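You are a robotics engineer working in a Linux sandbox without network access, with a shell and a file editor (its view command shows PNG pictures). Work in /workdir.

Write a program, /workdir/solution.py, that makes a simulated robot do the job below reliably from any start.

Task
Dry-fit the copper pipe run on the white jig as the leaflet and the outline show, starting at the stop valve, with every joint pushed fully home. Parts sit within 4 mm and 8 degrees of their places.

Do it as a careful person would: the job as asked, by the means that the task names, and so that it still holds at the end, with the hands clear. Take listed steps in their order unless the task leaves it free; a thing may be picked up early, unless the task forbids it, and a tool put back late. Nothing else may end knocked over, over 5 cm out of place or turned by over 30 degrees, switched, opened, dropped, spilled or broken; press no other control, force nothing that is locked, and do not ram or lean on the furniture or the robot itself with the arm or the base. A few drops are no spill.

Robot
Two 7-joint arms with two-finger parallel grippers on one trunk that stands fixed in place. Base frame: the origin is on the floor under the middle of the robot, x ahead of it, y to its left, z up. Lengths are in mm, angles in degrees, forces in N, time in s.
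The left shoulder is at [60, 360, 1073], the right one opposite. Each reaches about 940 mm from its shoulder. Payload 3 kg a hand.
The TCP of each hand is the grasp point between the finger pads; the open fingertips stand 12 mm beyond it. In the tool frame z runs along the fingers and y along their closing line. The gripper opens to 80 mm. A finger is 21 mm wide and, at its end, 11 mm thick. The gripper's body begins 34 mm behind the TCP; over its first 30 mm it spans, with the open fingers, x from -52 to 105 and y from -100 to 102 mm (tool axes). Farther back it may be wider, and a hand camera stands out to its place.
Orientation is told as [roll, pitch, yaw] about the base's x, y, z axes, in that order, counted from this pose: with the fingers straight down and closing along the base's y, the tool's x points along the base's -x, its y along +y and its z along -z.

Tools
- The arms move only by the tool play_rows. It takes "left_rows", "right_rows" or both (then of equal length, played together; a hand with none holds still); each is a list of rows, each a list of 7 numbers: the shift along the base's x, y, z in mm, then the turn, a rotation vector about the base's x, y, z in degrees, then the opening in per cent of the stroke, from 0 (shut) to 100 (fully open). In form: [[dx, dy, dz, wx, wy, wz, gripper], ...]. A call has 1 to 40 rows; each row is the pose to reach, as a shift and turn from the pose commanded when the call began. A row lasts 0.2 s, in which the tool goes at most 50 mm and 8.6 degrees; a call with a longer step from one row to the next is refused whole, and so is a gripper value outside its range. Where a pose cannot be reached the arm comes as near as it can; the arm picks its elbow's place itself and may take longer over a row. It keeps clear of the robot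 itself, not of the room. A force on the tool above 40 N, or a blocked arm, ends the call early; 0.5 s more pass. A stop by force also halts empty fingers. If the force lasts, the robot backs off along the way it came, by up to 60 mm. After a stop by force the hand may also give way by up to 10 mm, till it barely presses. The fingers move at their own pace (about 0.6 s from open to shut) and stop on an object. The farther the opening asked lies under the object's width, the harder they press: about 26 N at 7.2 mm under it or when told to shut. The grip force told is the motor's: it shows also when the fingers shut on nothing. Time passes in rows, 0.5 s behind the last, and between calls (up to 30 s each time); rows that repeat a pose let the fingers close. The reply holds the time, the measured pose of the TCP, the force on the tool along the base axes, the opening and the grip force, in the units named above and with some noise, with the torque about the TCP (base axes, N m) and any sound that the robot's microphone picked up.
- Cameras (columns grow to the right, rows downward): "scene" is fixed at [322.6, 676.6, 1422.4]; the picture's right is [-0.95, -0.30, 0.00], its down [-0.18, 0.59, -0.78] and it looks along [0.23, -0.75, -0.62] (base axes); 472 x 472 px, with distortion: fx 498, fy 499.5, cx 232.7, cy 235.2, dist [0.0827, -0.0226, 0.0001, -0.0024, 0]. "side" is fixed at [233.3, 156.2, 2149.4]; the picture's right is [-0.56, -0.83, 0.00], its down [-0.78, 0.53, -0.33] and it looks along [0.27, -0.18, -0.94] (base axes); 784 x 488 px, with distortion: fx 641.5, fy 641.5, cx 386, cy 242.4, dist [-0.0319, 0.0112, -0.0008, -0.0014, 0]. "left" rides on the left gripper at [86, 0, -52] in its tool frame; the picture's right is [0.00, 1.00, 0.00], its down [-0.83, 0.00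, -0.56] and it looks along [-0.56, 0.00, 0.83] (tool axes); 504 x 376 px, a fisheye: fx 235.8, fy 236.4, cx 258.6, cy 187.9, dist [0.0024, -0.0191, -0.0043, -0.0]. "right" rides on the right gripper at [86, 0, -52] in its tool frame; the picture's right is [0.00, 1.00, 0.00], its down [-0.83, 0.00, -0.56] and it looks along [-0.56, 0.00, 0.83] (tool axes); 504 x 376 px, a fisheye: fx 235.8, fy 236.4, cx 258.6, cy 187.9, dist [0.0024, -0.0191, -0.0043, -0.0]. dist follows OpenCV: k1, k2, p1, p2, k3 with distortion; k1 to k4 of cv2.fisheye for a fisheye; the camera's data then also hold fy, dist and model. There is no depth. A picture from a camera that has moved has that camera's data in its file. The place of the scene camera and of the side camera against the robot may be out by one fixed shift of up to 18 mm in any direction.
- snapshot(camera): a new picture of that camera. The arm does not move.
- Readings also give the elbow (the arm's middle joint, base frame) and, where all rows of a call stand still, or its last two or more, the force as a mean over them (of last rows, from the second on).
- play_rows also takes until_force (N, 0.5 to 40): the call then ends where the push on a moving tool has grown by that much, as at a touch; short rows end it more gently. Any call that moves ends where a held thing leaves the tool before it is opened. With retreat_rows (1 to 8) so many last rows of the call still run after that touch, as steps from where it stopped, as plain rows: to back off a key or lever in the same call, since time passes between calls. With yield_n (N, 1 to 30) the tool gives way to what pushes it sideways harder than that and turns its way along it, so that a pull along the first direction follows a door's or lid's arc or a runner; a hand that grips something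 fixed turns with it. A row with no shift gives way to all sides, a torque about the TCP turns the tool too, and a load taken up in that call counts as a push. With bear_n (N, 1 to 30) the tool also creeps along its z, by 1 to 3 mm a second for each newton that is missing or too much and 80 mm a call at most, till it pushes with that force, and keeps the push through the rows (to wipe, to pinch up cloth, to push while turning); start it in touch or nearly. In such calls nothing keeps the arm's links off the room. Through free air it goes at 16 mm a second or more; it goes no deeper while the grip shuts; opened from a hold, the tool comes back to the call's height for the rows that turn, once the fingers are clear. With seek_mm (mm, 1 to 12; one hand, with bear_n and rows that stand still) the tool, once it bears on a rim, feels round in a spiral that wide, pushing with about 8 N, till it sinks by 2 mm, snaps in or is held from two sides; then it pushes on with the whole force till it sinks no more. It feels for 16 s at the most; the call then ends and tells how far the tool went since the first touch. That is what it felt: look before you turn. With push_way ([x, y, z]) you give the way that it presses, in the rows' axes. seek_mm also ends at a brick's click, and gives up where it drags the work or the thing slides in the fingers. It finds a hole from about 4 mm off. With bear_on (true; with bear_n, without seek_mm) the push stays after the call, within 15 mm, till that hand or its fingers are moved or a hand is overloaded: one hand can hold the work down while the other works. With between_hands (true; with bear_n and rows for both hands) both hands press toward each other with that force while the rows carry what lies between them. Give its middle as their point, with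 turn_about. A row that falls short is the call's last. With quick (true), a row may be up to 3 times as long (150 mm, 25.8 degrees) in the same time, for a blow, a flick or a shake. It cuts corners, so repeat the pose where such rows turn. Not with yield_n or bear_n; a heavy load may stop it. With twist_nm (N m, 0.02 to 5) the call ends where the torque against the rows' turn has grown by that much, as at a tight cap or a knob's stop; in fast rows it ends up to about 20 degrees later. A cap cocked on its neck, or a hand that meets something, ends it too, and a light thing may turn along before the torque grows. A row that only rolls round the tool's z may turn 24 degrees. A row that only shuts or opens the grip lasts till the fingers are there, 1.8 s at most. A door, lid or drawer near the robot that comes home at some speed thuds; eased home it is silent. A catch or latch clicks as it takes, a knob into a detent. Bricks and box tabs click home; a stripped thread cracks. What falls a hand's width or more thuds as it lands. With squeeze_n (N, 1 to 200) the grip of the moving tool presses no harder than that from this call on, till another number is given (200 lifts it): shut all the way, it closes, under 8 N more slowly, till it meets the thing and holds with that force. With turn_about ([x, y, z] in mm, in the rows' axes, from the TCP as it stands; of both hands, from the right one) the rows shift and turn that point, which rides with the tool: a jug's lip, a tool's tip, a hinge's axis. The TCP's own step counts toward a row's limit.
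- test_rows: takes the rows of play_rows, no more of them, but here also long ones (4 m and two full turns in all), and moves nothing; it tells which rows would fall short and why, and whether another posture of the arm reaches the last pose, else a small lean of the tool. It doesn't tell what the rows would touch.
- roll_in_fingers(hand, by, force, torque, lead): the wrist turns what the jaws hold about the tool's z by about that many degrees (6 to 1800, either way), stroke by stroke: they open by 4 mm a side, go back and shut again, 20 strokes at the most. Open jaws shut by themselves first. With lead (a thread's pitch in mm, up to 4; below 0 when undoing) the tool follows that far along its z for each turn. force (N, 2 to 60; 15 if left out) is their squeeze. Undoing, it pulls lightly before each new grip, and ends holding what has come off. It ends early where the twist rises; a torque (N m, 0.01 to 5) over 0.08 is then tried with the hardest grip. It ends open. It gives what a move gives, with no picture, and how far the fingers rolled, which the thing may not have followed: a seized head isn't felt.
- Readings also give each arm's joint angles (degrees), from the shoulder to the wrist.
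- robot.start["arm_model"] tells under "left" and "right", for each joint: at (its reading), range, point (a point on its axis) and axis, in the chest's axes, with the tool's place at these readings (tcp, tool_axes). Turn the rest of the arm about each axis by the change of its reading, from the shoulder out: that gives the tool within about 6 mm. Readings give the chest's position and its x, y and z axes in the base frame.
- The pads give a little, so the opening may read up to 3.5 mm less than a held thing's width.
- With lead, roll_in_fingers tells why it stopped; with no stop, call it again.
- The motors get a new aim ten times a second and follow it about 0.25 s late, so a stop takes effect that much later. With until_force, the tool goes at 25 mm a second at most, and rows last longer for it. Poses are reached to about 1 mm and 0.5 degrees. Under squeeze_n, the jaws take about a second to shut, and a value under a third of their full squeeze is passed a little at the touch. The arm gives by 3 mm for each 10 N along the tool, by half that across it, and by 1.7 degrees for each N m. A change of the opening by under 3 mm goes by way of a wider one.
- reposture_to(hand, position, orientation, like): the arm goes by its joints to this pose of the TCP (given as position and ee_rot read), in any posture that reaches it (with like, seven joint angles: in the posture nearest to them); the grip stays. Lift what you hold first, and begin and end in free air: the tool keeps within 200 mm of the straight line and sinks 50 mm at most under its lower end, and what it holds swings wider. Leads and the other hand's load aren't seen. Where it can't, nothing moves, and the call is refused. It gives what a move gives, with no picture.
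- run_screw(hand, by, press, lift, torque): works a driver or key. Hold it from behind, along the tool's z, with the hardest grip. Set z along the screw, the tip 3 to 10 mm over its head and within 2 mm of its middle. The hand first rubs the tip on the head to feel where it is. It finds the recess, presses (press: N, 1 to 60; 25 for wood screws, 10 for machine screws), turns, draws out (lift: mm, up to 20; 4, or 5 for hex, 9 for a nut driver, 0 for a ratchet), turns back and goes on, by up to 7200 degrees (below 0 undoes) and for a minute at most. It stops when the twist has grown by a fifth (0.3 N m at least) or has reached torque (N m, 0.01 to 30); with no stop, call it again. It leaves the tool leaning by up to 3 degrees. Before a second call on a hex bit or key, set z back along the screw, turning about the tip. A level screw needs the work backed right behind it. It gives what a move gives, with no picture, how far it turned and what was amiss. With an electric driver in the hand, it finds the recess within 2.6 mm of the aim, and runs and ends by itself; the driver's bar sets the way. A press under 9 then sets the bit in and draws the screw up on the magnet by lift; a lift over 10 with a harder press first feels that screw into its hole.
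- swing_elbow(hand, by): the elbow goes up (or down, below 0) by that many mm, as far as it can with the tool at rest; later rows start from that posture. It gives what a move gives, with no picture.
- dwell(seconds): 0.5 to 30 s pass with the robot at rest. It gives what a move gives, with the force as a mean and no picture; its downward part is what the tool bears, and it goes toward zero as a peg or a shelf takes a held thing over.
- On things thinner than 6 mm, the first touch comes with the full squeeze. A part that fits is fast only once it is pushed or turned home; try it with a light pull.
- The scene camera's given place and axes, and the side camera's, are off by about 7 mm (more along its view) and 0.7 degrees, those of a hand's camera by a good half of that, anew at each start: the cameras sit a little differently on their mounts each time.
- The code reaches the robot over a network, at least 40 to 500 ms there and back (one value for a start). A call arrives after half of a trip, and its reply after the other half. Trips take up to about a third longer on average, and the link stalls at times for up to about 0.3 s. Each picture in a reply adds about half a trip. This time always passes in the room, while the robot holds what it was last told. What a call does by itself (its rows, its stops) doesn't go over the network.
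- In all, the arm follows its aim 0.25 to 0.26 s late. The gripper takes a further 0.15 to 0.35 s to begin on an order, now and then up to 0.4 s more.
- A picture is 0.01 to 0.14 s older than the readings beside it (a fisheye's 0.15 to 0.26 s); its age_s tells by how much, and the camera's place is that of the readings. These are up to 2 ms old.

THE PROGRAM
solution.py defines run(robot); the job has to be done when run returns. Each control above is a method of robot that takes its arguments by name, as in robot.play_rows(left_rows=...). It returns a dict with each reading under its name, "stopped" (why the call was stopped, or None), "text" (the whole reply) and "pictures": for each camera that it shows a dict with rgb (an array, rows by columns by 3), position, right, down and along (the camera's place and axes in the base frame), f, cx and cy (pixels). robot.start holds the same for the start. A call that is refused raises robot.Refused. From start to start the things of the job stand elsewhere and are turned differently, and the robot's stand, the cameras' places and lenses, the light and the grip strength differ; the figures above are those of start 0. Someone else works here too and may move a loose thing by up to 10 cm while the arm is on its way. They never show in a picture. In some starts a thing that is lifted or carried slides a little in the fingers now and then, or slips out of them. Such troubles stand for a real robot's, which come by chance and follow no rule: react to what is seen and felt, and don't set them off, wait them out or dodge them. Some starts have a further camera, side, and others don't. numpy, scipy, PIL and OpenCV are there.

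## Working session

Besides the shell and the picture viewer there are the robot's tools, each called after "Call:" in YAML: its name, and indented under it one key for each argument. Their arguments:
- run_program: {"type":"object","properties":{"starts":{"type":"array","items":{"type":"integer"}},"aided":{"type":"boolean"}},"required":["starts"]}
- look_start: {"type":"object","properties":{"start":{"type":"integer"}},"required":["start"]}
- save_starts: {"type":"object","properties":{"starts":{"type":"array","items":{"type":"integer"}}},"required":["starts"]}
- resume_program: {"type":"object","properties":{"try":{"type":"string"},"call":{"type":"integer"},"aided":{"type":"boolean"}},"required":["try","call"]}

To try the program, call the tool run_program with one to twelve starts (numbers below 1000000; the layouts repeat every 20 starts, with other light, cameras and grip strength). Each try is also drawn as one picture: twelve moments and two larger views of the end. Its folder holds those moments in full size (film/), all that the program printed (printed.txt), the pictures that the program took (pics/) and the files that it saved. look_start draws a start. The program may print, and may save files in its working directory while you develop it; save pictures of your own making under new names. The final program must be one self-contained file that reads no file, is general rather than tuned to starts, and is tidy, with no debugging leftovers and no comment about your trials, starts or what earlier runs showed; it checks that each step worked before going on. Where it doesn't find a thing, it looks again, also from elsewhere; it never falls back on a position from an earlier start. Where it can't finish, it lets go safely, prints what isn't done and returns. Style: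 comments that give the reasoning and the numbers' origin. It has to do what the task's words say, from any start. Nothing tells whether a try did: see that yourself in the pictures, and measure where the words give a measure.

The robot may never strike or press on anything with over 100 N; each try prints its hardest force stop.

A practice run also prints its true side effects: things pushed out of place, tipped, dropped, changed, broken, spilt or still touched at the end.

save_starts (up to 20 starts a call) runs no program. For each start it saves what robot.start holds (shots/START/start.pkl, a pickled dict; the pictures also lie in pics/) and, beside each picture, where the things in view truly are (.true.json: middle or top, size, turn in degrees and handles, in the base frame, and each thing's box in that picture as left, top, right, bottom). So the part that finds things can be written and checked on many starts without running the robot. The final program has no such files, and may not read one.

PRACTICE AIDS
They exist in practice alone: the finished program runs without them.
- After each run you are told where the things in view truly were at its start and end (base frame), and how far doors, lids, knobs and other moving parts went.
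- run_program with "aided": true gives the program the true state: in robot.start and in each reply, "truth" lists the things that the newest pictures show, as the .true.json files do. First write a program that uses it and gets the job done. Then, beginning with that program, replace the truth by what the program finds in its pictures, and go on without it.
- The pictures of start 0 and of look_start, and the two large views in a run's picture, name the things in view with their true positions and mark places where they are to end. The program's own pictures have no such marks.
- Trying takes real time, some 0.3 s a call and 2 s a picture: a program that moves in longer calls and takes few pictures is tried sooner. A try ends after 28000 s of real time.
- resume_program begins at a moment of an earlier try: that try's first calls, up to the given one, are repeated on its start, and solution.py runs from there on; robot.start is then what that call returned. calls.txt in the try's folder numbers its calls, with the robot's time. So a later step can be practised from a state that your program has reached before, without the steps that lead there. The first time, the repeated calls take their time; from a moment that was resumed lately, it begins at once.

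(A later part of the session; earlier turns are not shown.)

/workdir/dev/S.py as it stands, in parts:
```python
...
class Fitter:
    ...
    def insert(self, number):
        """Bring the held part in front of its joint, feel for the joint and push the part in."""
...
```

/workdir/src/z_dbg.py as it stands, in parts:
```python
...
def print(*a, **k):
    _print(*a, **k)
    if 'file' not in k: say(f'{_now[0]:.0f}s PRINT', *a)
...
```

Call:
run_program:
  starts: [219,201,216,207,210]

```text
start 219: the program ran to its end; ended at 3334 s after 1907 calls; force stops 0; side effects: none; picture: runs/052_start219/film.png
truly, at the start (base frame, mm): medium copper pipe middle [791.0, -330.0, 765.0], turned -93.0 degrees; beaded copper tee middle [702.0, -187.0, 769.0], turned 109.0 degrees; medium copper pipe middle [800.0, -180.0, 765.0], turned -93.0 degrees; beaded copper tee middle [605.0, -201.0, 769.0], turned -93.0 degrees; short copper pipe middle [783.0, -479.0, 765.0], turned -93.0 degrees; beaded copper elbow middle [682.0, -305.0, 769.0], turned -93.0 degrees; long copper pipe middle [786.0, -430.0, 765.0], turned -93.0 degrees; copper stop end middle [676.0, -389.0, 769.0], turned -93.0 degrees; short copper pipe middle [797.0, -230.0, 765.0], turned -93.0 degrees; beaded copper elbow middle [601.0, -284.0, 770.0], turned 129.0 degrees; long copper pipe middle [794.0, -280.0, 765.0], turned -93.0 degrees; copper stop end middle [672.0, -455.0, 769.0], turned -93.0 degrees; short copper pipe middle [789.0, -380.0, 765.0], turned -93.0 degrees; brass tap adaptor middle [602.0, -385.0, 768.0], turned -93.0 degrees; thread cap middle [591.0, -450.0, 767.0], turned -93.0 degrees; copper kit board middle [704.0, -325.0, 750.0], turned -93.0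 degrees
truly, at the end (base frame, mm): medium copper pipe middle [712.0, 100.0, 767.0], turned -2.0 degrees; beaded copper tee middle [704.0, 161.0, 767.0], turned 90.0 degrees; medium copper pipe middle [712.0, 222.0, 766.0], turned 1.0 degrees; beaded copper tee middle [719.0, 38.0, 767.0], turned -91.0 degrees; short copper pipe middle [661.0, -65.0, 767.0], turned -89.0 degrees; beaded copper elbow middle [803.0, 48.0, 767.0], turned 91.0 degrees; long copper pipe middle [813.0, 110.0, 766.0], turned -1.0 degrees; copper stop end middle [591.0, 161.0, 766.0], turned -91.0 degrees; short copper pipe middle [711.0, -13.0, 767.0], turned 2.0 degrees; beaded copper elbow middle [703.0, -55.0, 766.0], turned 91.0 degrees; long copper pipe middle [642.0, 161.0, 766.0], turned -90.0 degrees; copper stop end middle [814.0, 161.0, 766.0], turned 0.0 degrees; short copper pipe middle [761.0, 38.0, 766.0], turned 90.0 degrees; brass tap adaptor middle [621.0, -65.0, 766.0], turned 90.0 degrees; thread cap middle [605.0, -65.0, 765.0], turned -90.0 degrees
The tee has slid by 3 mm in the fingers.
Step 6: the right arm didn't get there: stopped in row 1 (right hand): the held thing left the tool; the commanded pose is now the measured one.
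Step 9: the right arm didn't get there: stopped in row 8 (right hand): the held thing left the tool; the commanded pose is now the measured one.
The short pipe has slid by 3 mm in the fingers.
The adaptor has slid by 3 mm in the fingers.
The run is fitted and checked.

start 201: the program ran to its end; ended at 2580 s after 1572 calls; force stops 0; side effects: none; picture: runs/052_start201/film.png
truly, at the start (base frame, mm): medium copper pipe middle [740.0, -408.0, 765.0], turned -82.0 degrees; beaded copper tee middle [615.0, -323.0, 769.0], turned 108.0 degrees; medium copper pipe middle [720.0, -260.0, 765.0], turned -82.0 degrees; beaded copper tee middle [514.0, -331.0, 769.0], turned -104.0 degrees; short copper pipe middle [759.0, -557.0, 765.0], turned -82.0 degrees; beaded copper elbow middle [628.0, -404.0, 769.0], turned -82.0 degrees; long copper pipe middle [753.0, -508.0, 765.0], turned -82.0 degrees; copper stop end middle [637.0, -489.0, 769.0], turned -82.0 degrees; short copper pipe middle [727.0, -309.0, 765.0], turned -82.0 degrees; beaded copper elbow middle [545.0, -415.0, 769.0], turned -82.0 degrees; long copper pipe middle [733.0, -359.0, 765.0], turned -82.0 degrees; copper stop end middle [646.0, -554.0, 769.0], turned -82.0 degrees; short copper pipe middle [746.0, -458.0, 765.0], turned -82.0 degrees; brass tap adaptor middle [564.0, -498.0, 768.0], turned -82.0 degrees; thread cap middle [566.0, -565.0, 767.0], turned -82.0 degrees; copper kit board middle [653.0, -420.0, 750.0], turned -82.0 degrees
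truly, at the end (base frame, mm): medium copper pipe middle [662.0, 0.0, 767.0], turned -2.0 degrees; beaded copper tee middle [654.0, 61.0, 767.0], turned 90.0 degrees; medium copper pipe middle [662.0, 122.0, 766.0], turned 1.0 degrees; beaded copper tee middle [670.0, -62.0, 767.0], turned -91.0 degrees; short copper pipe middle [612.0, -165.0, 766.0], turned 90.0 degrees; beaded copper elbow middle [654.0, -155.0, 767.0], turned 92.0 degrees; long copper pipe middle [763.0, 10.0, 766.0], turned -1.0 degrees; copper stop end middle [541.0, 61.0, 766.0], turned 90.0 degrees; short copper pipe middle [661.0, -113.0, 766.0], turned -178.0 degrees; beaded copper elbow middle [753.0, -53.0, 767.0], turned 91.0 degrees; long copper pipe middle [592.0, 61.0, 766.0], turned 90.0 degrees; copper stop end middle [764.0, 61.0, 766.0], turned 3.0 degrees; short copper pipe middle [711.0, -62.0, 766.0], turned -90.0 degrees; brass tap adaptor middle [572.0, -165.0, 766.0], turned 89.0 degrees; thread cap middle [556.0, -164.0, 766.0], turned -93.0 degrees
Step 13: the stop end isn't where it was.
Step 14: the short pipe isn't where it was.
The short pipe has slid by 16 mm in the fingers.
The run is fitted and checked.

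start 216: the program ran to its end; ended at 3070 s after 1686 calls; force stops 0; side effects: none; picture: runs/052_start216/film.png
truly, at the start (base frame, mm): medium copper pipe middle [763.0, -373.0, 765.0], turned -88.0 degrees; beaded copper tee middle [649.0, -258.0, 769.0], turned -88.0 degrees; medium copper pipe middle [759.0, -223.0, 765.0], turned -88.0 degrees; beaded copper tee middle [563.0, -291.0, 769.0], turned 145.0 degrees; short copper pipe middle [767.0, -523.0, 765.0], turned -88.0 degrees; beaded copper elbow middle [652.0, -357.0, 769.0], turned -88.0 degrees; long copper pipe middle [766.0, -473.0, 765.0], turned -88.0 degrees; copper stop end middle [653.0, -442.0, 769.0], turned -88.0 degrees; short copper pipe middle [760.0, -273.0, 765.0], turned -88.0 degrees; beaded copper elbow middle [538.0, -379.0, 768.0], turned 3.0 degrees; long copper pipe middle [762.0, -323.0, 765.0], turned -88.0 degrees; copper stop end middle [654.0, -508.0, 769.0], turned -88.0 degrees; short copper pipe middle [765.0, -423.0, 765.0], turned -88.0 degrees; brass tap adaptor middle [579.0, -444.0, 768.0], turned -88.0 degrees; thread cap middle [574.0, -510.0, 767.0], turned -88.0 degrees; copper kit board middle [675.0, -375.0, 750.0], turned -88.0 degrees
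truly, at the end (base frame, mm): medium copper pipe middle [712.0, 50.0, 767.0], turned -2.0 degrees; beaded copper tee middle [704.0, 111.0, 767.0], turned 90.0 degrees; medium copper pipe middle [713.0, 172.0, 766.0], turned 1.0 degrees; beaded copper tee middle [720.0, -12.0, 767.0], turned -91.0 degrees; short copper pipe middle [660.0, -115.0, 767.0], turned -36.0 degrees; beaded copper elbow middle [703.0, -105.0, 766.0], turned 91.0 degrees; long copper pipe middle [813.0, 60.0, 766.0], turned 179.0 degrees; copper stop end middle [591.0, 111.0, 766.0], turned 90.0 degrees; short copper pipe middle [711.0, -63.0, 767.0], turned -178.0 degrees; beaded copper elbow middle [803.0, -3.0, 767.0], turned 91.0 degrees; long copper pipe middle [642.0, 111.0, 766.0], turned 90.0 degrees; copper stop end middle [814.0, 111.0, 766.0], turned 0.0 degrees; short copper pipe middle [761.0, -12.0, 766.0], turned -90.0 degrees; brass tap adaptor middle [620.0, -115.0, 766.0], turned 90.0 degrees; thread cap middle [605.0, -115.0, 765.0], turned -90.0 degrees
The elbow has slid by 3 mm in the fingers.
Step 14: the short pipe isn't where it was.
The run is fitted and checked.

start 207: the program ran to its end; ended at 2596 s after 1490 calls; force stops 0; side effects: none; picture: runs/052_start207/film.png
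truly, at the start (base frame, mm): medium copper pipe middle [580.0, -348.0, 765.0], turned -84.0 degrees; beaded copper tee middle [458.0, -242.0, 769.0], turned -84.0 degrees; medium copper pipe middle [565.0, -199.0, 765.0], turned -84.0 degrees; beaded copper tee middle [376.0, -250.0, 769.0], turned -84.0 degrees; short copper pipe middle [595.0, -498.0, 765.0], turned -84.0 degrees; beaded copper elbow middle [468.0, -340.0, 769.0], turned -84.0 degrees; long copper pipe middle [590.0, -448.0, 765.0], turned -84.0 degrees; copper stop end middle [475.0, -425.0, 769.0], turned -84.0 degrees; short copper pipe middle [570.0, -249.0, 765.0], turned -84.0 degrees; beaded copper elbow middle [385.0, -348.0, 769.0], turned -84.0 degrees; long copper pipe middle [575.0, -298.0, 765.0], turned -84.0 degrees; copper stop end middle [481.0, -491.0, 769.0], turned -84.0 degrees; short copper pipe middle [585.0, -398.0, 765.0], turned -84.0 degrees; brass tap adaptor middle [401.0, -432.0, 768.0], turned -84.0 degrees; thread cap middle [401.0, -498.0, 767.0], turned -84.0 degrees; pipe run leaflet middle [792.0, -183.0, 873.0], turned -88.0 degrees
truly, at the end (base frame, mm): medium copper pipe middle [513.0, 50.0, 766.0], turned -1.0 degrees; beaded copper tee middle [504.0, 111.0, 767.0], turned 91.0 degrees; medium copper pipe middle [512.0, 172.0, 766.0], turned 1.0 degrees; beaded copper tee middle [521.0, -11.0, 767.0], turned -91.0 degrees; short copper pipe middle [461.0, -115.0, 767.0], turned 91.0 degrees; beaded copper elbow middle [503.0, -105.0, 767.0], turned 92.0 degrees; long copper pipe middle [615.0, 59.0, 766.0], turned -1.0 degrees; copper stop end middle [391.0, 112.0, 766.0], turned 90.0 degrees; short copper pipe middle [511.0, -62.0, 766.0],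 turned 180.0 degrees; beaded copper elbow middle [605.0, -3.0, 767.0], turned 89.0 degrees; long copper pipe middle [442.0, 111.0, 766.0], turned 90.0 degrees; copper stop end middle [615.0, 110.0, 766.0], turned 0.0 degrees; short copper pipe middle [563.0, -12.0, 766.0], turned -91.0 degrees; brass tap adaptor middle [421.0, -115.0, 766.0], turned 90.0 degrees; thread cap middle [405.0, -115.0, 765.0], turned -90.0 degrees
Step 4: the medium pipe isn't where it was.
The adaptor has slid by 3 mm in the fingers.
The run is fitted and checked.

start 210: the program ran to its end; ended at 2657 s after 1529 calls; force stops 0; side effects: none; picture: runs/052_start210/film.png
truly, at the start (base frame, mm): medium copper pipe middle [582.0, -426.0, 765.0], turned -90.0 degrees; beaded copper tee middle [485.0, -304.0, 769.0], turned -108.0 degrees; medium copper pipe middle [582.0, -276.0, 765.0], turned -90.0 degrees; beaded copper tee middle [388.0, -309.0, 769.0], turned -90.0 degrees; short copper pipe middle [583.0, -576.0, 765.0], turned -90.0 degrees; beaded copper elbow middle [471.0, -408.0, 769.0], turned -90.0 degrees; long copper pipe middle [583.0, -526.0, 765.0], turned -90.0 degrees; copper stop end middle [470.0, -493.0, 769.0], turned -90.0 degrees; short copper pipe middle [582.0, -326.0, 765.0], turned -90.0 degrees; beaded copper elbow middle [388.0, -408.0, 769.0], turned -90.0 degrees; long copper pipe middle [582.0, -376.0, 765.0], turned -90.0 degrees; copper stop end middle [470.0, -559.0, 769.0], turned -90.0 degrees; short copper pipe middle [582.0, -476.0, 765.0], turned -90.0 degrees; brass tap adaptor middle [396.0, -493.0, 768.0], turned -90.0 degrees; thread cap middle [390.0, -559.0, 767.0], turned -90.0 degrees; copper kit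 board middle [494.0, -426.0, 750.0], turned -90.0 degrees
truly, at the end (base frame, mm): medium copper pipe middle [512.0, 0.0, 766.0], turned -2.0 degrees; beaded copper tee middle [520.0, -62.0, 767.0], turned -90.0 degrees; medium copper pipe middle [512.0, 122.0, 766.0], turned 1.0 degrees; beaded copper tee middle [504.0, 61.0, 767.0], turned 91.0 degrees; short copper pipe middle [461.0, -165.0, 767.0], turned -90.0 degrees; beaded copper elbow middle [604.0, -52.0, 767.0], turned 92.0 degrees; long copper pipe middle [613.0, 11.0, 767.0], turned -1.0 degrees; copper stop end middle [392.0, 60.0, 766.0], turned 90.0 degrees; short copper pipe middle [511.0, -113.0, 766.0], turned -179.0 degrees; beaded copper elbow middle [503.0, -155.0, 767.0], turned 92.0 degrees; long copper pipe middle [442.0, 61.0, 766.0], turned 90.0 degrees; copper stop end middle [614.0, 61.0, 767.0], turned 0.0 degrees; short copper pipe middle [562.0, -62.0, 766.0], turned -90.0 degrees; brass tap adaptor middle [421.0, -165.0, 766.0], turned 90.0 degrees; thread cap middle [405.0, -165.0, 765.0], turned -91.0 degrees
The run is fitted and checked.
```

```bash
cd /workdir; cat > dev/chk.py <<'E'
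import numpy as np
EXP={'p2':(0,61.3),'t3':(-9.25,0),'p4':(0,-61.3),'t5':(9.25,-122.6),'p6':(0,-173.9),'e7':(-9.25,-216),'p8':(-71.3,0),'s9':(-122.1,0),'p10':(51.3,-122.6),'e11':(93.4,-113.4),'p12':(102.6,-51.3),'s13':(102.6,-.5),'p14':(-51.3,-225.2),'a15':(-91.1,-225.2),'c16':(-107.6,-225.2)}
J=[('t3','p2',1,-1),('p4','t3',1,-1),('t5','p4',1,-1),('p6','t5',1,-1),('e7','p6',1,-1),('p8','t3',0,-1),('s9','p8',0,-1),('p10','t5',0,1),('e11','p10',0,1),('p12','e11',1,1),('s13','p12',1,1),('p14','e7',0,-1),('a15','p14',0,-1),('c16','a15',0,-1)]
def chk(name,jig,pts):
    P=np.array(pts,float).reshape(-1,2)-jig; d={k:(P-v)[np.linalg.norm(P-v,axis=1).argmin()] for k,v in EXP.items()}
    w=max(d,key=lambda k:np.linalg.norm(d[k])); g={a:(d[a]-d[b])[ax]*s for a,b,ax,s in J}; g['p2']=-d['p2'][1]; m=max(g,key=g.get)
    print(name,'worst offset',w,np.linalg.norm(d[w]).round(1),'| widest gap',m,round(g[m],1),'(positions are rounded to 1 mm)')
E
python - <<'E'
import sys; sys.path.insert(0,'/workdir/dev')
from chk import chk
chk(219,(712,161),[712,100,704,161,712,222,719,38,661,-65,803,48,813,110,591,161,711,-13,703,-55,642,161,814,161,761,38,621,-65,605,-65])
chk(201,(662,61),[662,0,654,61,662,122,670,-62,612,-165,654,-155,763,10,541,61,661,-113,753,-53,592,61,764,61,711,-62,572,-165,556,-164])
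chk(216,(712,111),[712,50,704,111,713,172,720,-12,660,-115,703,-105,813,60,591,111,711,-63,803,-3,642,111,814,111,761,-12,620,-115,605,-115])
chk(207,(512,111),[513,50,504,111,512,172,521,-11,461,-115,503,-105,615,59,391,112,511,-62,605,-3,442,111,615,110,563,-12,421,-115,405,-115])
chk(210,(512,61),[512,0,520,-62,512,122,504,61,461,-165,604,-52,613,11,392,60,511,-113,503,-155,442,61,614,61,562,-62,421,-165,405,-165])
E
ls runs/052_start216/film | tail -4; ls runs/052_start216/pics | tail -6
```

```text
219 worst offset e11 2.4 | widest gap t5 0.7 (positions are rounded to 1 mm)
201 worst offset e11 2.5 | widest gap p12 0.9 (positions are rounded to 1 mm)
216 worst offset e11 2.5 | widest gap p14 1.0 (positions are rounded to 1 mm)
207 worst offset s9 1.5 | widest gap e7 0.9 (positions are rounded to 1 mm)
210 worst offset s9 2.3 | widest gap p12 0.9 (positions are rounded to 1 mm)
08_1959s.png
09_2289s.png
10_2676s.png
11_3070s.png
976_right.json
976_right.png
980_right.json
980_right.png
997_left.json
997_left.png
```

View /workdir/runs/052_start216/film.png

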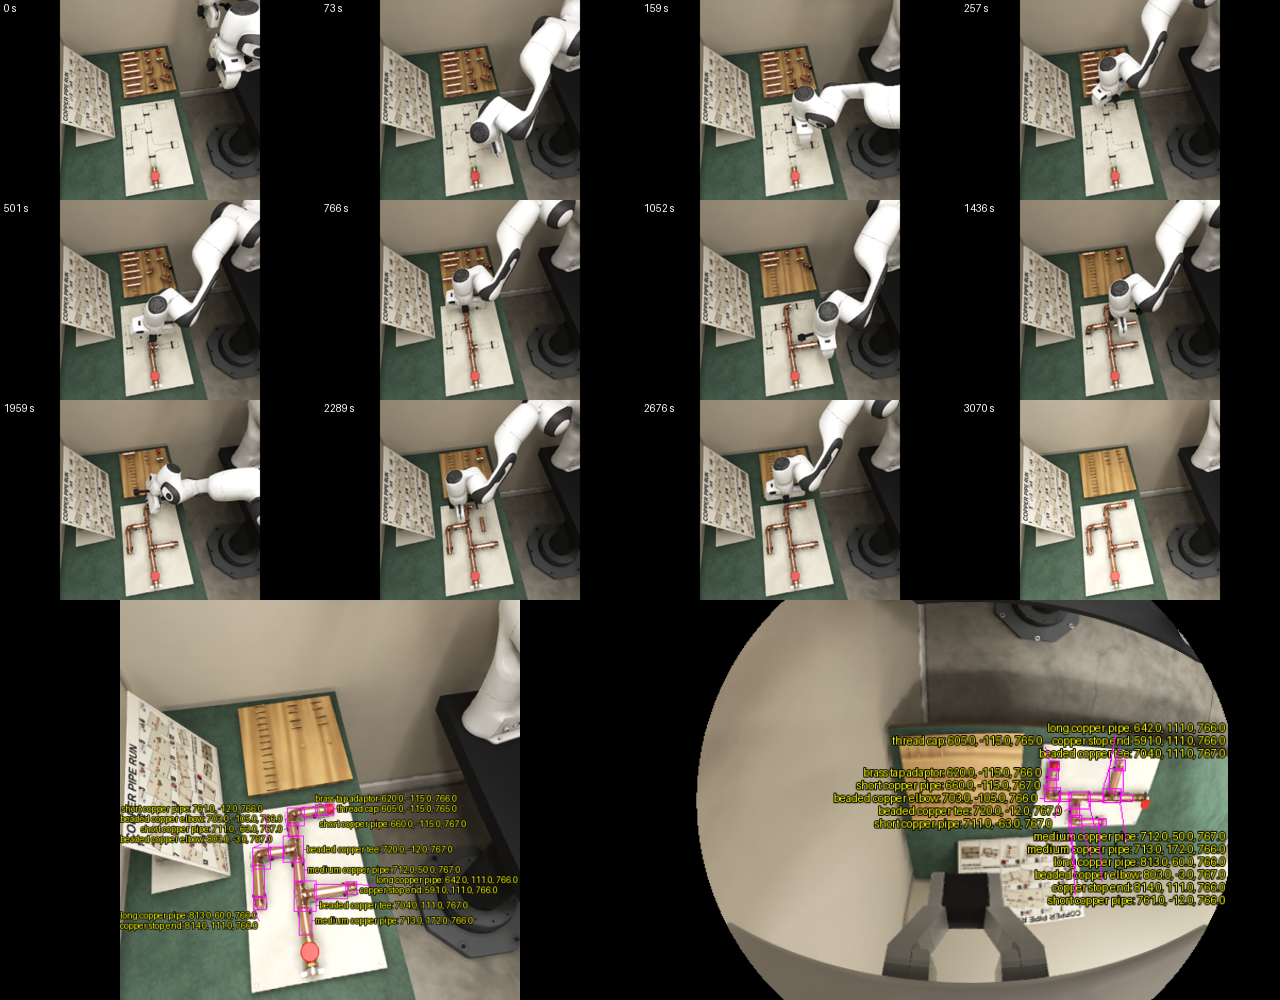

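```bash
cd /workdir && cmp solution.py dev/final1.py && echo same && wc -l solution.py && cat dev/chk.py
```

```text
same
2320 solution.py
import numpy as np
EXP={'p2':(0,61.3),'t3':(-9.25,0),'p4':(0,-61.3),'t5':(9.25,-122.6),'p6':(0,-173.9),'e7':(-9.25,-216),'p8':(-71.3,0),'s9':(-122.1,0),'p10':(51.3,-122.6),'e11':(93.4,-113.4),'p12':(102.6,-51.3),'s13':(102.6,-.5),'p14':(-51.3,-225.2),'a15':(-91.1,-225.2),'c16':(-107.6,-225.2)}
J=[('t3','p2',1,-1),('p4','t3',1,-1),('t5','p4',1,-1),('p6','t5',1,-1),('e7','p6',1,-1),('p8','t3',0,-1),('s9','p8',0,-1),('p10','t5',0,1),('e11','p10',0,1),('p12','e11',1,1),('s13','p12',1,1),('p14','e7',0,-1),('a15','p14',0,-1),('c16','a15',0,-1)]
def chk(name,jig,pts):
    P=np.array(pts,float).reshape(-1,2)-jig; d={k:(P-v)[np.linalg.norm(P-v,axis=1).argmin()] for k,v in EXP.items()}
    w=max(d,key=lambda k:np.linalg.norm(d[k])); g={a:(d[a]-d[b])[ax]*s for a,b,ax,s in J}; g['p2']=-d['p2'][1]; m=max(g,key=g.get)
    print(name,'worst offset',w,np.linalg.norm(d[w]).round(1),'| widest gap',m,round(g[m],1),'(positions are rounded to 1 mm)')
```

Call:
run_program:
  starts: [200,203,205,208,213]

```text
start 200: the program ran to its end; ended at 2824 s after 1739 calls; force stops 0; side effects: none; picture: runs/053_start200/film.png
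truly, at the start (base frame, mm): medium copper pipe middle [726.0, -328.0, 765.0], turned -90.0 degrees; beaded copper tee middle [615.0, -210.0, 769.0], turned -90.0 degrees; medium copper pipe middle [726.0, -178.0, 765.0], turned -90.0 degrees; beaded copper tee middle [510.0, -200.0, 769.0], turned -90.0 degrees; short copper pipe middle [726.0, -478.0, 765.0], turned -90.0 degrees; beaded copper elbow middle [615.0, -309.0, 769.0], turned -90.0 degrees; long copper pipe middle [726.0, -428.0, 765.0], turned -90.0 degrees; copper stop end middle [614.0, -394.0, 769.0], turned -90.0 degrees; short copper pipe middle [726.0, -228.0, 765.0], turned -90.0 degrees; beaded copper elbow middle [532.0, -309.0, 769.0], turned -90.0 degrees; long copper pipe middle [726.0, -278.0, 765.0], turned -90.0 degrees; copper stop end middle [613.0, -460.0, 769.0], turned -90.0 degrees; short copper pipe middle [726.0, -378.0, 765.0], turned -90.0 degrees; brass tap adaptor middle [539.0, -394.0, 768.0], turned -90.0 degrees; thread cap middle [533.0, -460.0, 767.0], turned -90.0 degrees; copper kit board middle [638.0, -328.0, 750.0], turned -90.0 degrees
truly, at the end (base frame, mm): medium copper pipe middle [662.0, 100.0, 767.0], turned -2.0 degrees; beaded copper tee middle [670.0, 38.0, 767.0], turned -90.0 degrees; medium copper pipe middle [662.0, 222.0, 766.0], turned 1.0 degrees; beaded copper tee middle [654.0, 161.0, 767.0], turned 90.0 degrees; short copper pipe middle [609.0, -64.0, 766.0], turned 91.0 degrees; beaded copper elbow middle [652.0, -55.0, 766.0], turned 90.0 degrees; long copper pipe middle [763.0, 110.0, 766.0], turned -1.0 degrees; copper stop end middle [541.0, 161.0, 766.0], turned 90.0 degrees; short copper pipe middle [661.0, -13.0, 766.0],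 turned -179.0 degrees; beaded copper elbow middle [753.0, 47.0, 767.0], turned 91.0 degrees; long copper pipe middle [592.0, 161.0, 766.0], turned 90.0 degrees; copper stop end middle [764.0, 161.0, 766.0], turned 2.0 degrees; short copper pipe middle [712.0, 38.0, 766.0], turned -90.0 degrees; brass tap adaptor middle [569.0, -65.0, 766.0], turned 91.0 degrees; thread cap middle [554.0, -65.0, 766.0], turned -90.0 degrees
Step 13: the stop end isn't where it was.
The run is fitted and checked.

start 203: the program ran to its end; ended at 4354 s after 2272 calls; force stops 0; side effects: none; picture: runs/053_start203/film.png
truly, at the start (base frame, mm): medium copper pipe middle [632.0, -449.0, 765.0], turned -85.0 degrees; beaded copper tee middle [511.0, -371.0, 769.0], turned 170.0 degrees; medium copper pipe middle [619.0, -300.0, 765.0], turned -85.0 degrees; beaded copper tee middle [429.0, -348.0, 769.0], turned -85.0 degrees; short copper pipe middle [645.0, -599.0, 765.0], turned -85.0 degrees; beaded copper elbow middle [520.0, -440.0, 769.0], turned -85.0 degrees; long copper pipe middle [641.0, -549.0, 765.0], turned -85.0 degrees; copper stop end middle [526.0, -525.0, 769.0], turned -85.0 degrees; short copper pipe middle [624.0, -350.0, 765.0], turned -85.0 degrees; beaded copper elbow middle [438.0, -447.0, 769.0], turned -85.0 degrees; long copper pipe middle [628.0, -399.0, 765.0], turned -85.0 degrees; copper stop end middle [532.0, -590.0, 769.0], turned -85.0 degrees; short copper pipe middle [637.0, -499.0, 765.0], turned -85.0 degrees; brass tap adaptor middle [453.0, -531.0, 768.0], turned -85.0 degrees; thread cap middle [452.0, -597.0, 767.0], turned -85.0 degrees; copper kit board middle [545.0, -457.0, 750.0], turned -85.0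 degrees
truly, at the end (base frame, mm): medium copper pipe middle [563.0, -50.0, 766.0], turned -2.0 degrees; beaded copper tee middle [571.0, -112.0, 767.0], turned -91.0 degrees; medium copper pipe middle [563.0, 72.0, 766.0], turned 1.0 degrees; beaded copper tee middle [554.0, 11.0, 767.0], turned 91.0 degrees; short copper pipe middle [510.0, -215.0, 767.0], turned 90.0 degrees; beaded copper elbow middle [553.0, -205.0, 767.0], turned 91.0 degrees; long copper pipe middle [665.0, -41.0, 767.0], turned -1.0 degrees; copper stop end middle [442.0, 11.0, 766.0], turned 90.0 degrees; short copper pipe middle [561.0, -163.0, 766.0], turned -180.0 degrees; beaded copper elbow middle [654.0, -103.0, 767.0], turned 90.0 degrees; long copper pipe middle [492.0, 11.0, 766.0], turned 90.0 degrees; copper stop end middle [665.0, 10.0, 767.0], turned 0.0 degrees; short copper pipe middle [612.0, -112.0, 766.0], turned -91.0 degrees; brass tap adaptor middle [471.0, -215.0, 766.0], turned 89.0 degrees; thread cap middle [455.0, -214.0, 765.0], turned -91.0 degrees
Step 11: no grip takes the elbow to its place.
Step 11: no grip takes the elbow to its place.
Step 11: no grip takes the elbow to its place.
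Step 14: the short pipe isn't where it was.
The run is fitted and checked.

start 205: the program ran to its end; ended at 2912 s after 1562 calls; force stops 0; side effects: none; picture: runs/053_start205/film.png
truly, at the start (base frame, mm): medium copper pipe middle [653.0, -311.0, 765.0], turned -87.0 degrees; beaded copper tee middle [535.0, -200.0, 769.0], turned -87.0 degrees; medium copper pipe middle [644.0, -161.0, 765.0], turned -87.0 degrees; beaded copper tee middle [453.0, -205.0, 769.0], turned -87.0 degrees; short copper pipe middle [662.0, -461.0, 765.0], turned -87.0 degrees; beaded copper elbow middle [541.0, -299.0, 769.0], turned -87.0 degrees; long copper pipe middle [659.0, -411.0, 765.0], turned -87.0 degrees; copper stop end middle [545.0, -384.0, 769.0], turned -87.0 degrees; short copper pipe middle [647.0, -211.0, 765.0], turned -87.0 degrees; beaded copper elbow middle [458.0, -304.0, 769.0], turned -87.0 degrees; long copper pipe middle [650.0, -261.0, 765.0], turned -87.0 degrees; copper stop end middle [549.0, -450.0, 769.0], turned -87.0 degrees; short copper pipe middle [656.0, -361.0, 765.0], turned -87.0 degrees; brass tap adaptor middle [471.0, -388.0, 768.0], turned -87.0 degrees; thread cap middle [468.0, -454.0, 767.0], turned -87.0 degrees; copper kit board middle [565.0, -316.0, 750.0], turned -87.0 degrees
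truly, at the end (base frame, mm): medium copper pipe middle [563.0, 100.0, 766.0], turned -1.0 degrees; beaded copper tee middle [571.0, 38.0, 767.0], turned -91.0 degrees; medium copper pipe middle [562.0, 222.0, 766.0], turned 1.0 degrees; beaded copper tee middle [554.0, 161.0, 767.0], turned 91.0 degrees; short copper pipe middle [511.0, -65.0, 767.0], turned 90.0 degrees; beaded copper elbow middle [655.0, 47.0, 767.0], turned 90.0 degrees; long copper pipe middle [665.0, 110.0, 766.0], turned 0.0 degrees; copper stop end middle [442.0, 161.0, 766.0], turned 90.0 degrees; short copper pipe middle [562.0, -13.0, 766.0], turned 180.0 degrees; beaded copper elbow middle [553.0, -55.0, 767.0], turned 92.0 degrees; long copper pipe middle [493.0, 161.0, 766.0], turned 90.0 degrees; copper stop end middle [665.0, 161.0, 766.0], turned 0.0 degrees; short copper pipe middle [613.0, 38.0, 766.0], turned -90.0 degrees; brass tap adaptor middle [471.0, -65.0, 766.0], turned 90.0 degrees; thread cap middle [455.0, -65.0, 766.0], turned -90.0 degrees
Step 14: the short pipe isn't where it was.
The run is fitted and checked.

start 208: the program ran to its end; ended at 3941 s after 2049 calls; force stops 0; side effects: none; picture: runs/053_start208/film.png
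truly, at the start (base frame, mm): medium copper pipe middle [769.0, -391.0, 765.0], turned -89.0 degrees; beaded copper tee middle [655.0, -275.0, 769.0], turned -89.0 degrees; medium copper pipe middle [765.0, -241.0, 765.0], turned -89.0 degrees; beaded copper tee middle [571.0, -253.0, 769.0], turned 95.0 degrees; short copper pipe middle [773.0, -541.0, 765.0], turned -89.0 degrees; beaded copper elbow middle [652.0, -360.0, 769.0], turned -145.0 degrees; long copper pipe middle [771.0, -491.0, 765.0], turned -89.0 degrees; copper stop end middle [658.0, -459.0, 769.0], turned -89.0 degrees; short copper pipe middle [767.0, -291.0, 765.0], turned -89.0 degrees; beaded copper elbow middle [575.0, -376.0, 769.0], turned -89.0 degrees; long copper pipe middle [768.0, -341.0, 765.0], turned -89.0 degrees; copper stop end middle [660.0, -525.0, 769.0], turned -89.0 degrees; short copper pipe middle [770.0, -441.0, 765.0], turned -89.0 degrees; brass tap adaptor middle [584.0, -461.0, 768.0], turned -89.0 degrees; thread cap middle [579.0, -527.0, 767.0], turned -89.0 degrees; copper kit board middle [681.0, -393.0, 750.0], turned -89.0 degrees
truly, at the end (base frame, mm): medium copper pipe middle [713.0, 0.0, 766.0], turned -2.0 degrees; beaded copper tee middle [720.0, -61.0, 767.0], turned -91.0 degrees; medium copper pipe middle [713.0, 122.0, 766.0], turned 1.0 degrees; beaded copper tee middle [704.0, 61.0, 767.0], turned 91.0 degrees; short copper pipe middle [661.0, -165.0, 766.0], turned 90.0 degrees; beaded copper elbow middle [703.0, -155.0, 767.0], turned 92.0 degrees; long copper pipe middle [814.0, 10.0, 766.0], turned 180.0 degrees; copper stop end middle [592.0, 61.0, 766.0], turned 0.0 degrees; short copper pipe middle [711.0, -113.0, 766.0], turned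 -179.0 degrees; beaded copper elbow middle [804.0, -52.0, 767.0], turned 91.0 degrees; long copper pipe middle [642.0, 61.0, 766.0], turned 90.0 degrees; copper stop end middle [816.0, 61.0, 767.0], turned -1.0 degrees; short copper pipe middle [762.0, -62.0, 766.0], turned -90.0 degrees; brass tap adaptor middle [621.0, -165.0, 766.0], turned 90.0 degrees; thread cap middle [605.0, -164.0, 766.0], turned -91.0 degrees
Step 9: the right arm didn't get there: stopped in row 2 (right hand): the held thing left the tool; the commanded pose is now the measured one.
The stop end has slid by 7 mm in the fingers.
The elbow has slid by 4 mm in the fingers.
Step 12: the right arm didn't get there: stopped in row 5 (right hand): the held thing left the tool; the commanded pose is now the measured one.
Step 16: the right arm didn't get there: stopped in row 15 (right hand): the held thing left the tool; the commanded pose is now the measured one.
The run is fitted and checked.

start 213: the program ran to its end; ended at 2292 s after 1409 calls; force stops 0; side effects: none; picture: runs/053_start213/film.png
truly, at the start (base frame, mm): medium copper pipe middle [627.0, -456.0, 765.0], turned -92.0 degrees; beaded copper tee middle [520.0, -335.0, 769.0], turned -92.0 degrees; medium copper pipe middle [632.0, -306.0, 765.0], turned -92.0 degrees; beaded copper tee middle [428.0, -351.0, 769.0], turned 24.0 degrees; short copper pipe middle [623.0, -606.0, 765.0], turned -92.0 degrees; beaded copper elbow middle [517.0, -434.0, 769.0], turned -92.0 degrees; long copper pipe middle [625.0, -556.0, 765.0], turned -92.0 degrees; copper stop end middle [513.0, -519.0, 769.0], turned -92.0 degrees; short copper pipe middle [630.0, -356.0, 765.0], turned -92.0 degrees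; beaded copper elbow middle [429.0, -435.0, 770.0], turned 90.0 degrees; long copper pipe middle [629.0, -406.0, 765.0], turned -92.0 degrees; copper stop end middle [511.0, -585.0, 769.0], turned -92.0 degrees; short copper pipe middle [626.0, -506.0, 765.0], turned -92.0 degrees; brass tap adaptor middle [439.0, -516.0, 768.0], turned -92.0 degrees; thread cap middle [431.0, -582.0, 767.0], turned -92.0 degrees; copper kit board middle [540.0, -453.0, 750.0], turned -92.0 degrees
truly, at the end (base frame, mm): medium copper pipe middle [562.0, -51.0, 767.0], turned -2.0 degrees; beaded copper tee middle [554.0, 11.0, 767.0], turned 90.0 degrees; medium copper pipe middle [562.0, 72.0, 766.0], turned 1.0 degrees; beaded copper tee middle [570.0, -112.0, 767.0], turned -91.0 degrees; short copper pipe middle [510.0, -215.0, 767.0], turned -90.0 degrees; beaded copper elbow middle [553.0, -205.0, 766.0], turned 91.0 degrees; long copper pipe middle [663.0, -40.0, 766.0], turned -1.0 degrees; copper stop end middle [441.0, 11.0, 766.0], turned 90.0 degrees; short copper pipe middle [561.0, -163.0, 766.0], turned -178.0 degrees; beaded copper elbow middle [653.0, -102.0, 767.0], turned 91.0 degrees; long copper pipe middle [492.0, 11.0, 766.0], turned 90.0 degrees; copper stop end middle [664.0, 11.0, 766.0], turned -2.0 degrees; short copper pipe middle [612.0, -112.0, 766.0], turned -90.0 degrees; brass tap adaptor middle [470.0, -215.0, 766.0], turned 89.0 degrees; thread cap middle [455.0, -214.0, 765.0], turned -91.0 degrees
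The run is fitted and checked.
```

```bash
cd /workdir && cat > /tmp/c.py <<'E'
import sys; sys.path.insert(0,'/workdir/dev')
from chk import chk
chk('200',(662,161),[662,100,670,38,662,222,654,161,609,-64,652,-55,763,110,541,161,661,-13,753,47,592,161,764,161,712,38,569,-65,554,-65])
chk('203',(562,11),[563,-50,571,-112,563,72,554,11,510,-215,553,-205,665,-41,442,11,561,-163,654,-103,492,11,665,10,612,-112,471,-215,455,-214])
chk('205',(562,161),[563,100,571,38,562,222,554,161,511,-65,655,47,665,110,442,161,562,-13,553,-55,493,161,665,161,613,38,471,-65,455,-65])
chk('208',(712,61),[713,0,720,-61,713,122,704,61,661,-165,703,-155,814,10,592,61,711,-113,804,-52,642,61,816,61,762,-62,621,-165,605,-164])
chk('213',(562,11),[562,-51,554,11,562,72,570,-112,510,-215,553,-205,663,-40,441,11,561,-163,653,-102,492,11,664,11,612,-112,470,-215,455,-214])
E
python3 /tmp/c.py; cat runs/053_start203/printed.txt; ls runs/053_start203 | head
```

```text
200 worst offset e11 2.5 | widest gap p14 1.0 (positions are rounded to 1 mm)
203 worst offset s9 2.1 | widest gap p14 1.0 (positions are rounded to 1 mm)
205 worst offset p8 2.3 | widest gap p12 0.9 (positions are rounded to 1 mm)
208 worst offset s9 2.1 | widest gap p6 0.7 (positions are rounded to 1 mm)
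213 worst offset e11 2.4 | widest gap p14 1.0 (positions are rounded to 1 mm)
Step 11: no grip takes the elbow to its place.
Step 11: no grip takes the elbow to its place.
Step 11: no grip takes the elbow to its place.
Step 14: the short pipe isn't where it was.
The run is fitted and checked.
calls.txt
film
film.png
pics
printed.txt
solution.py
```

View /workdir/runs/053_start203/film.png

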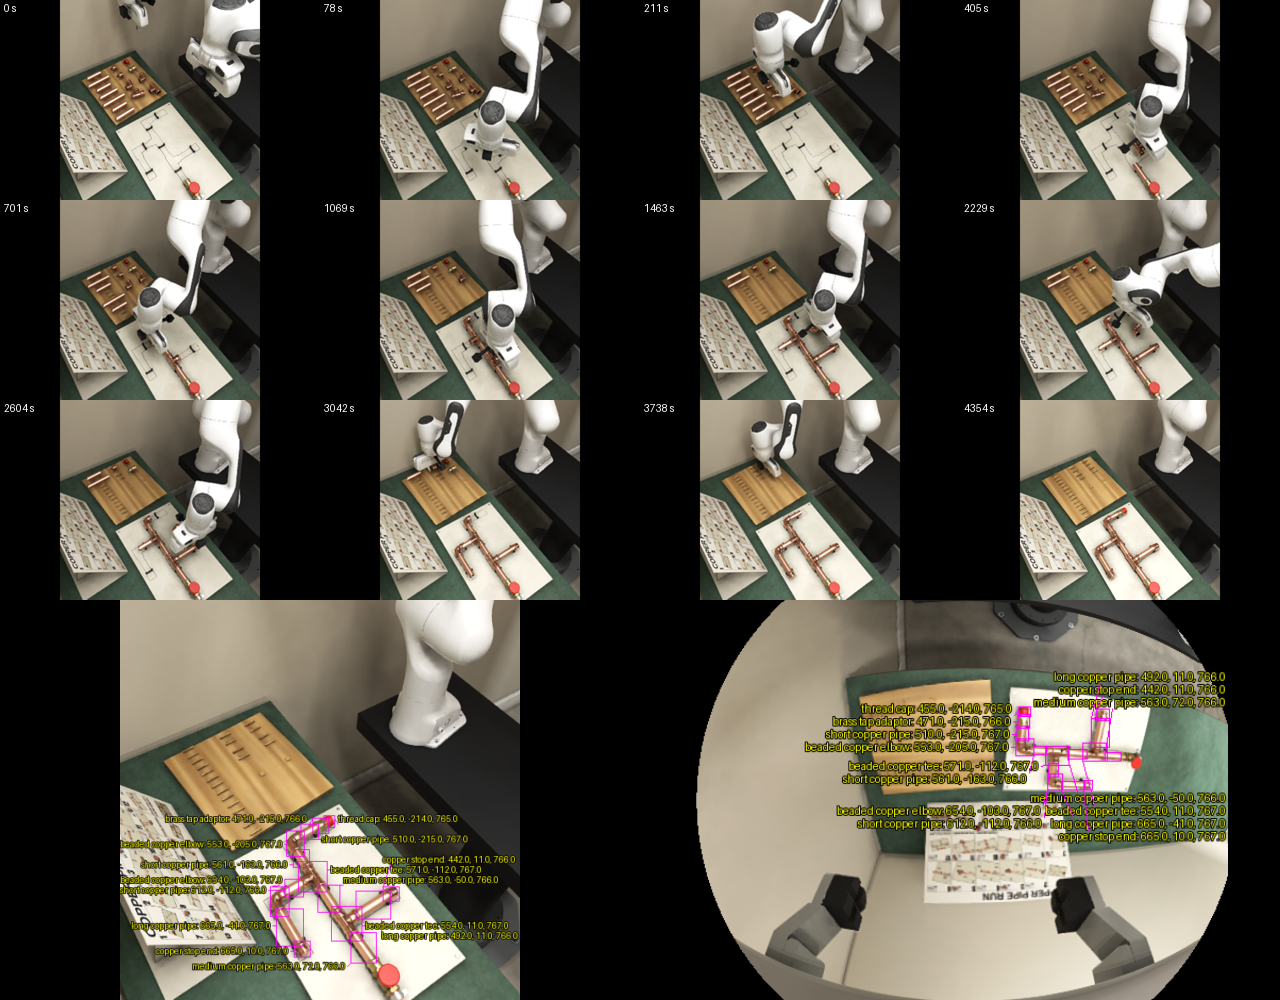

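View /workdir/runs/053_start208/film.png

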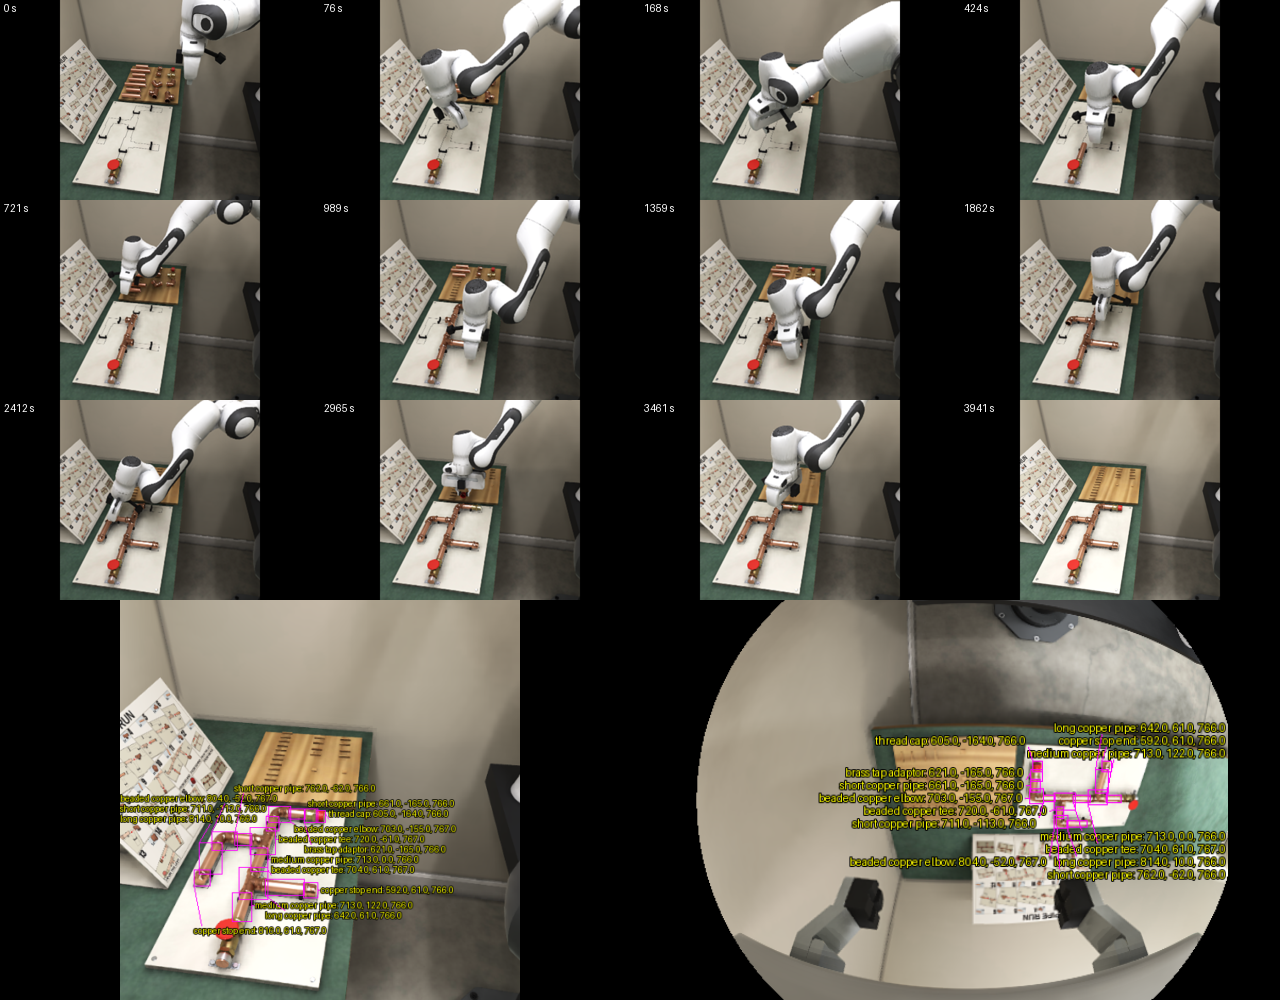

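```bash
cd /workdir && grep -n "no grip takes" solution.py; ls src; grep -n "^def \|^class \|^    def " solution.py | tail -90
```

```text
2231:        raise Trouble(f"no grip takes the {kind.name} to its place")
a_head.py
b_parts.py
c_see.py
d_jig.py
e_arm.py
f_site.py
g_plan.py
h_job.py
z_dbg.py
1067:    def release(self, gap):
1086:class Part:
1087:    def __init__(self, kind, T):
1091:    def pieces(self):
1094:    def middle(self):
1097:    def tumbled(self):
1101:    def points(self, scale=1):
1106:def grid(low, high, step=3):
1111:class Site:
1114:    def __init__(self, jig):
1127:    def parts(self):
1130:    def missing(self):
1134:    def disproved(self, part):
1138:    def kit(self):
1143:    def add_rails(self):
1158:    def on_table(self, point):
1162:    def ground(self, points):
1169:    def lay(self, kind, xy, yaw, dip=None):
1175:    def stand(self, kind, xy):
1179:    def drawn(self, number):
1184:    def saddle(self, number):
1190:    def way(self, number):
1194:    def astray(self, number, point):
1200:    def goal(self, number):
1206:    def from_relay(self, part):
1209:    def strays(self, number):
1215:    def others(self, part):
1220:    def obstacles(self, but=()):
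1227:    def clearance(self, T, gap, obstacles, slack=0):
1242:    def cost(self, arm, T, gaps, obstacles, slack=0):
1262:    def inland(self, point):
1271:def resting_pose(site, part, views):
1275:    def merit(found):   # the outline of a small round part is much the same end for end
1279:    def flat(T, yaw=0, slide=0):
1283:    def slid(T, rise=2):
1286:    def free(T):
1327:def grasps(kind):
1343:def pushers(point, way):
1359:def likenesses(kind, T):
1371:def stance(site, arm, kind, T, grasp, obstacles, slack=0):
1379:def approach(site, arm, number, held, width, obstacles, slack=0):
1400:class Aim:
1409:    def __init__(self, doubt=.5):
1413:    def best(self):
1416:    def rule_out(self, aimed, met):
1420:    def loosen(self):
1445:def persist(action, attempts=3):
1453:class Fitter:
1454:    def __init__(self, robot):
1468:    def turning_place(self, point):
1477:    def travel(self, T):
1517:    def park(self):
1531:    def use(self, arm):
1537:    def viewpoint(self, arm, points, way, distance):
1561:    def look_at(self, points, way, distance):
1575:    def look_over(self, spot, way=UP):
1583:    def survey_jig(self, attempt):
1625:    def survey_table(self, attempt):
1647:    def take_stock(self, view, centre, half=200):
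1697:    def search(self, kind):
1714:    def measure(self, part):
1738:    def plan(self, part, number):
1790:    def free_spots(self, part):
1799:    def take(self, part, tool, width, sink=0):
1821:    def point_down(self, arm, tool):
1832:    def pick(self, part, number, arm, grasp, tool):
1852:    def holding(self):
1856:    def check_hold(self, near, suspect):
1898:    def let_go(self, number=None):
1911:    def lay_down(self, tool):
1922:    def topple(self, part):
1947:    def shove(self, part):
1987:    def lift_out(self, part):
2015:    def leaning_down(self, xy):
2034:    def put_aside(self):
2049:    def insert(self, number):
2063:    def entry(self, number):
2071:    def enter(self, number, aim, tries):
2131:    def inspect(self, number):
2163:    def give_up(self, number):
2171:    def press(self, number, toward, past, force=4):
2200:    def set_right(self, when, nudges=True):
2209:    def fit_part(self, number):
2233:    def seat(self, number):
2247:    def do_step(self, number, again):
2262:    def assemble(self):
2278:    def fault(self, number):
2292:    def finish(self):
2301:    def run(self):
2319:def run(robot):
```

```bash
cd /workdir && head -5 runs/053_start203/calls.txt; wc -l runs/053_start203/calls.txt; ls runs/053_start203/pics | wc -l; ls runs/053_start203/film
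```

```text
1 2.9 s play_rows
2 7.8 s play_rows
3 9.0 s reposture_to
4 10.5 s reposture_to
5 12.0 s reposture_to
2272 runs/053_start203/calls.txt
380
00_0s.png
01_78s.png
02_211s.png
03_405s.png
04_701s.png
05_1069s.png
06_1463s.png
07_2229s.png
08_2604s.png
09_3042s.png
10_3738s.png
11_4354s.png
```

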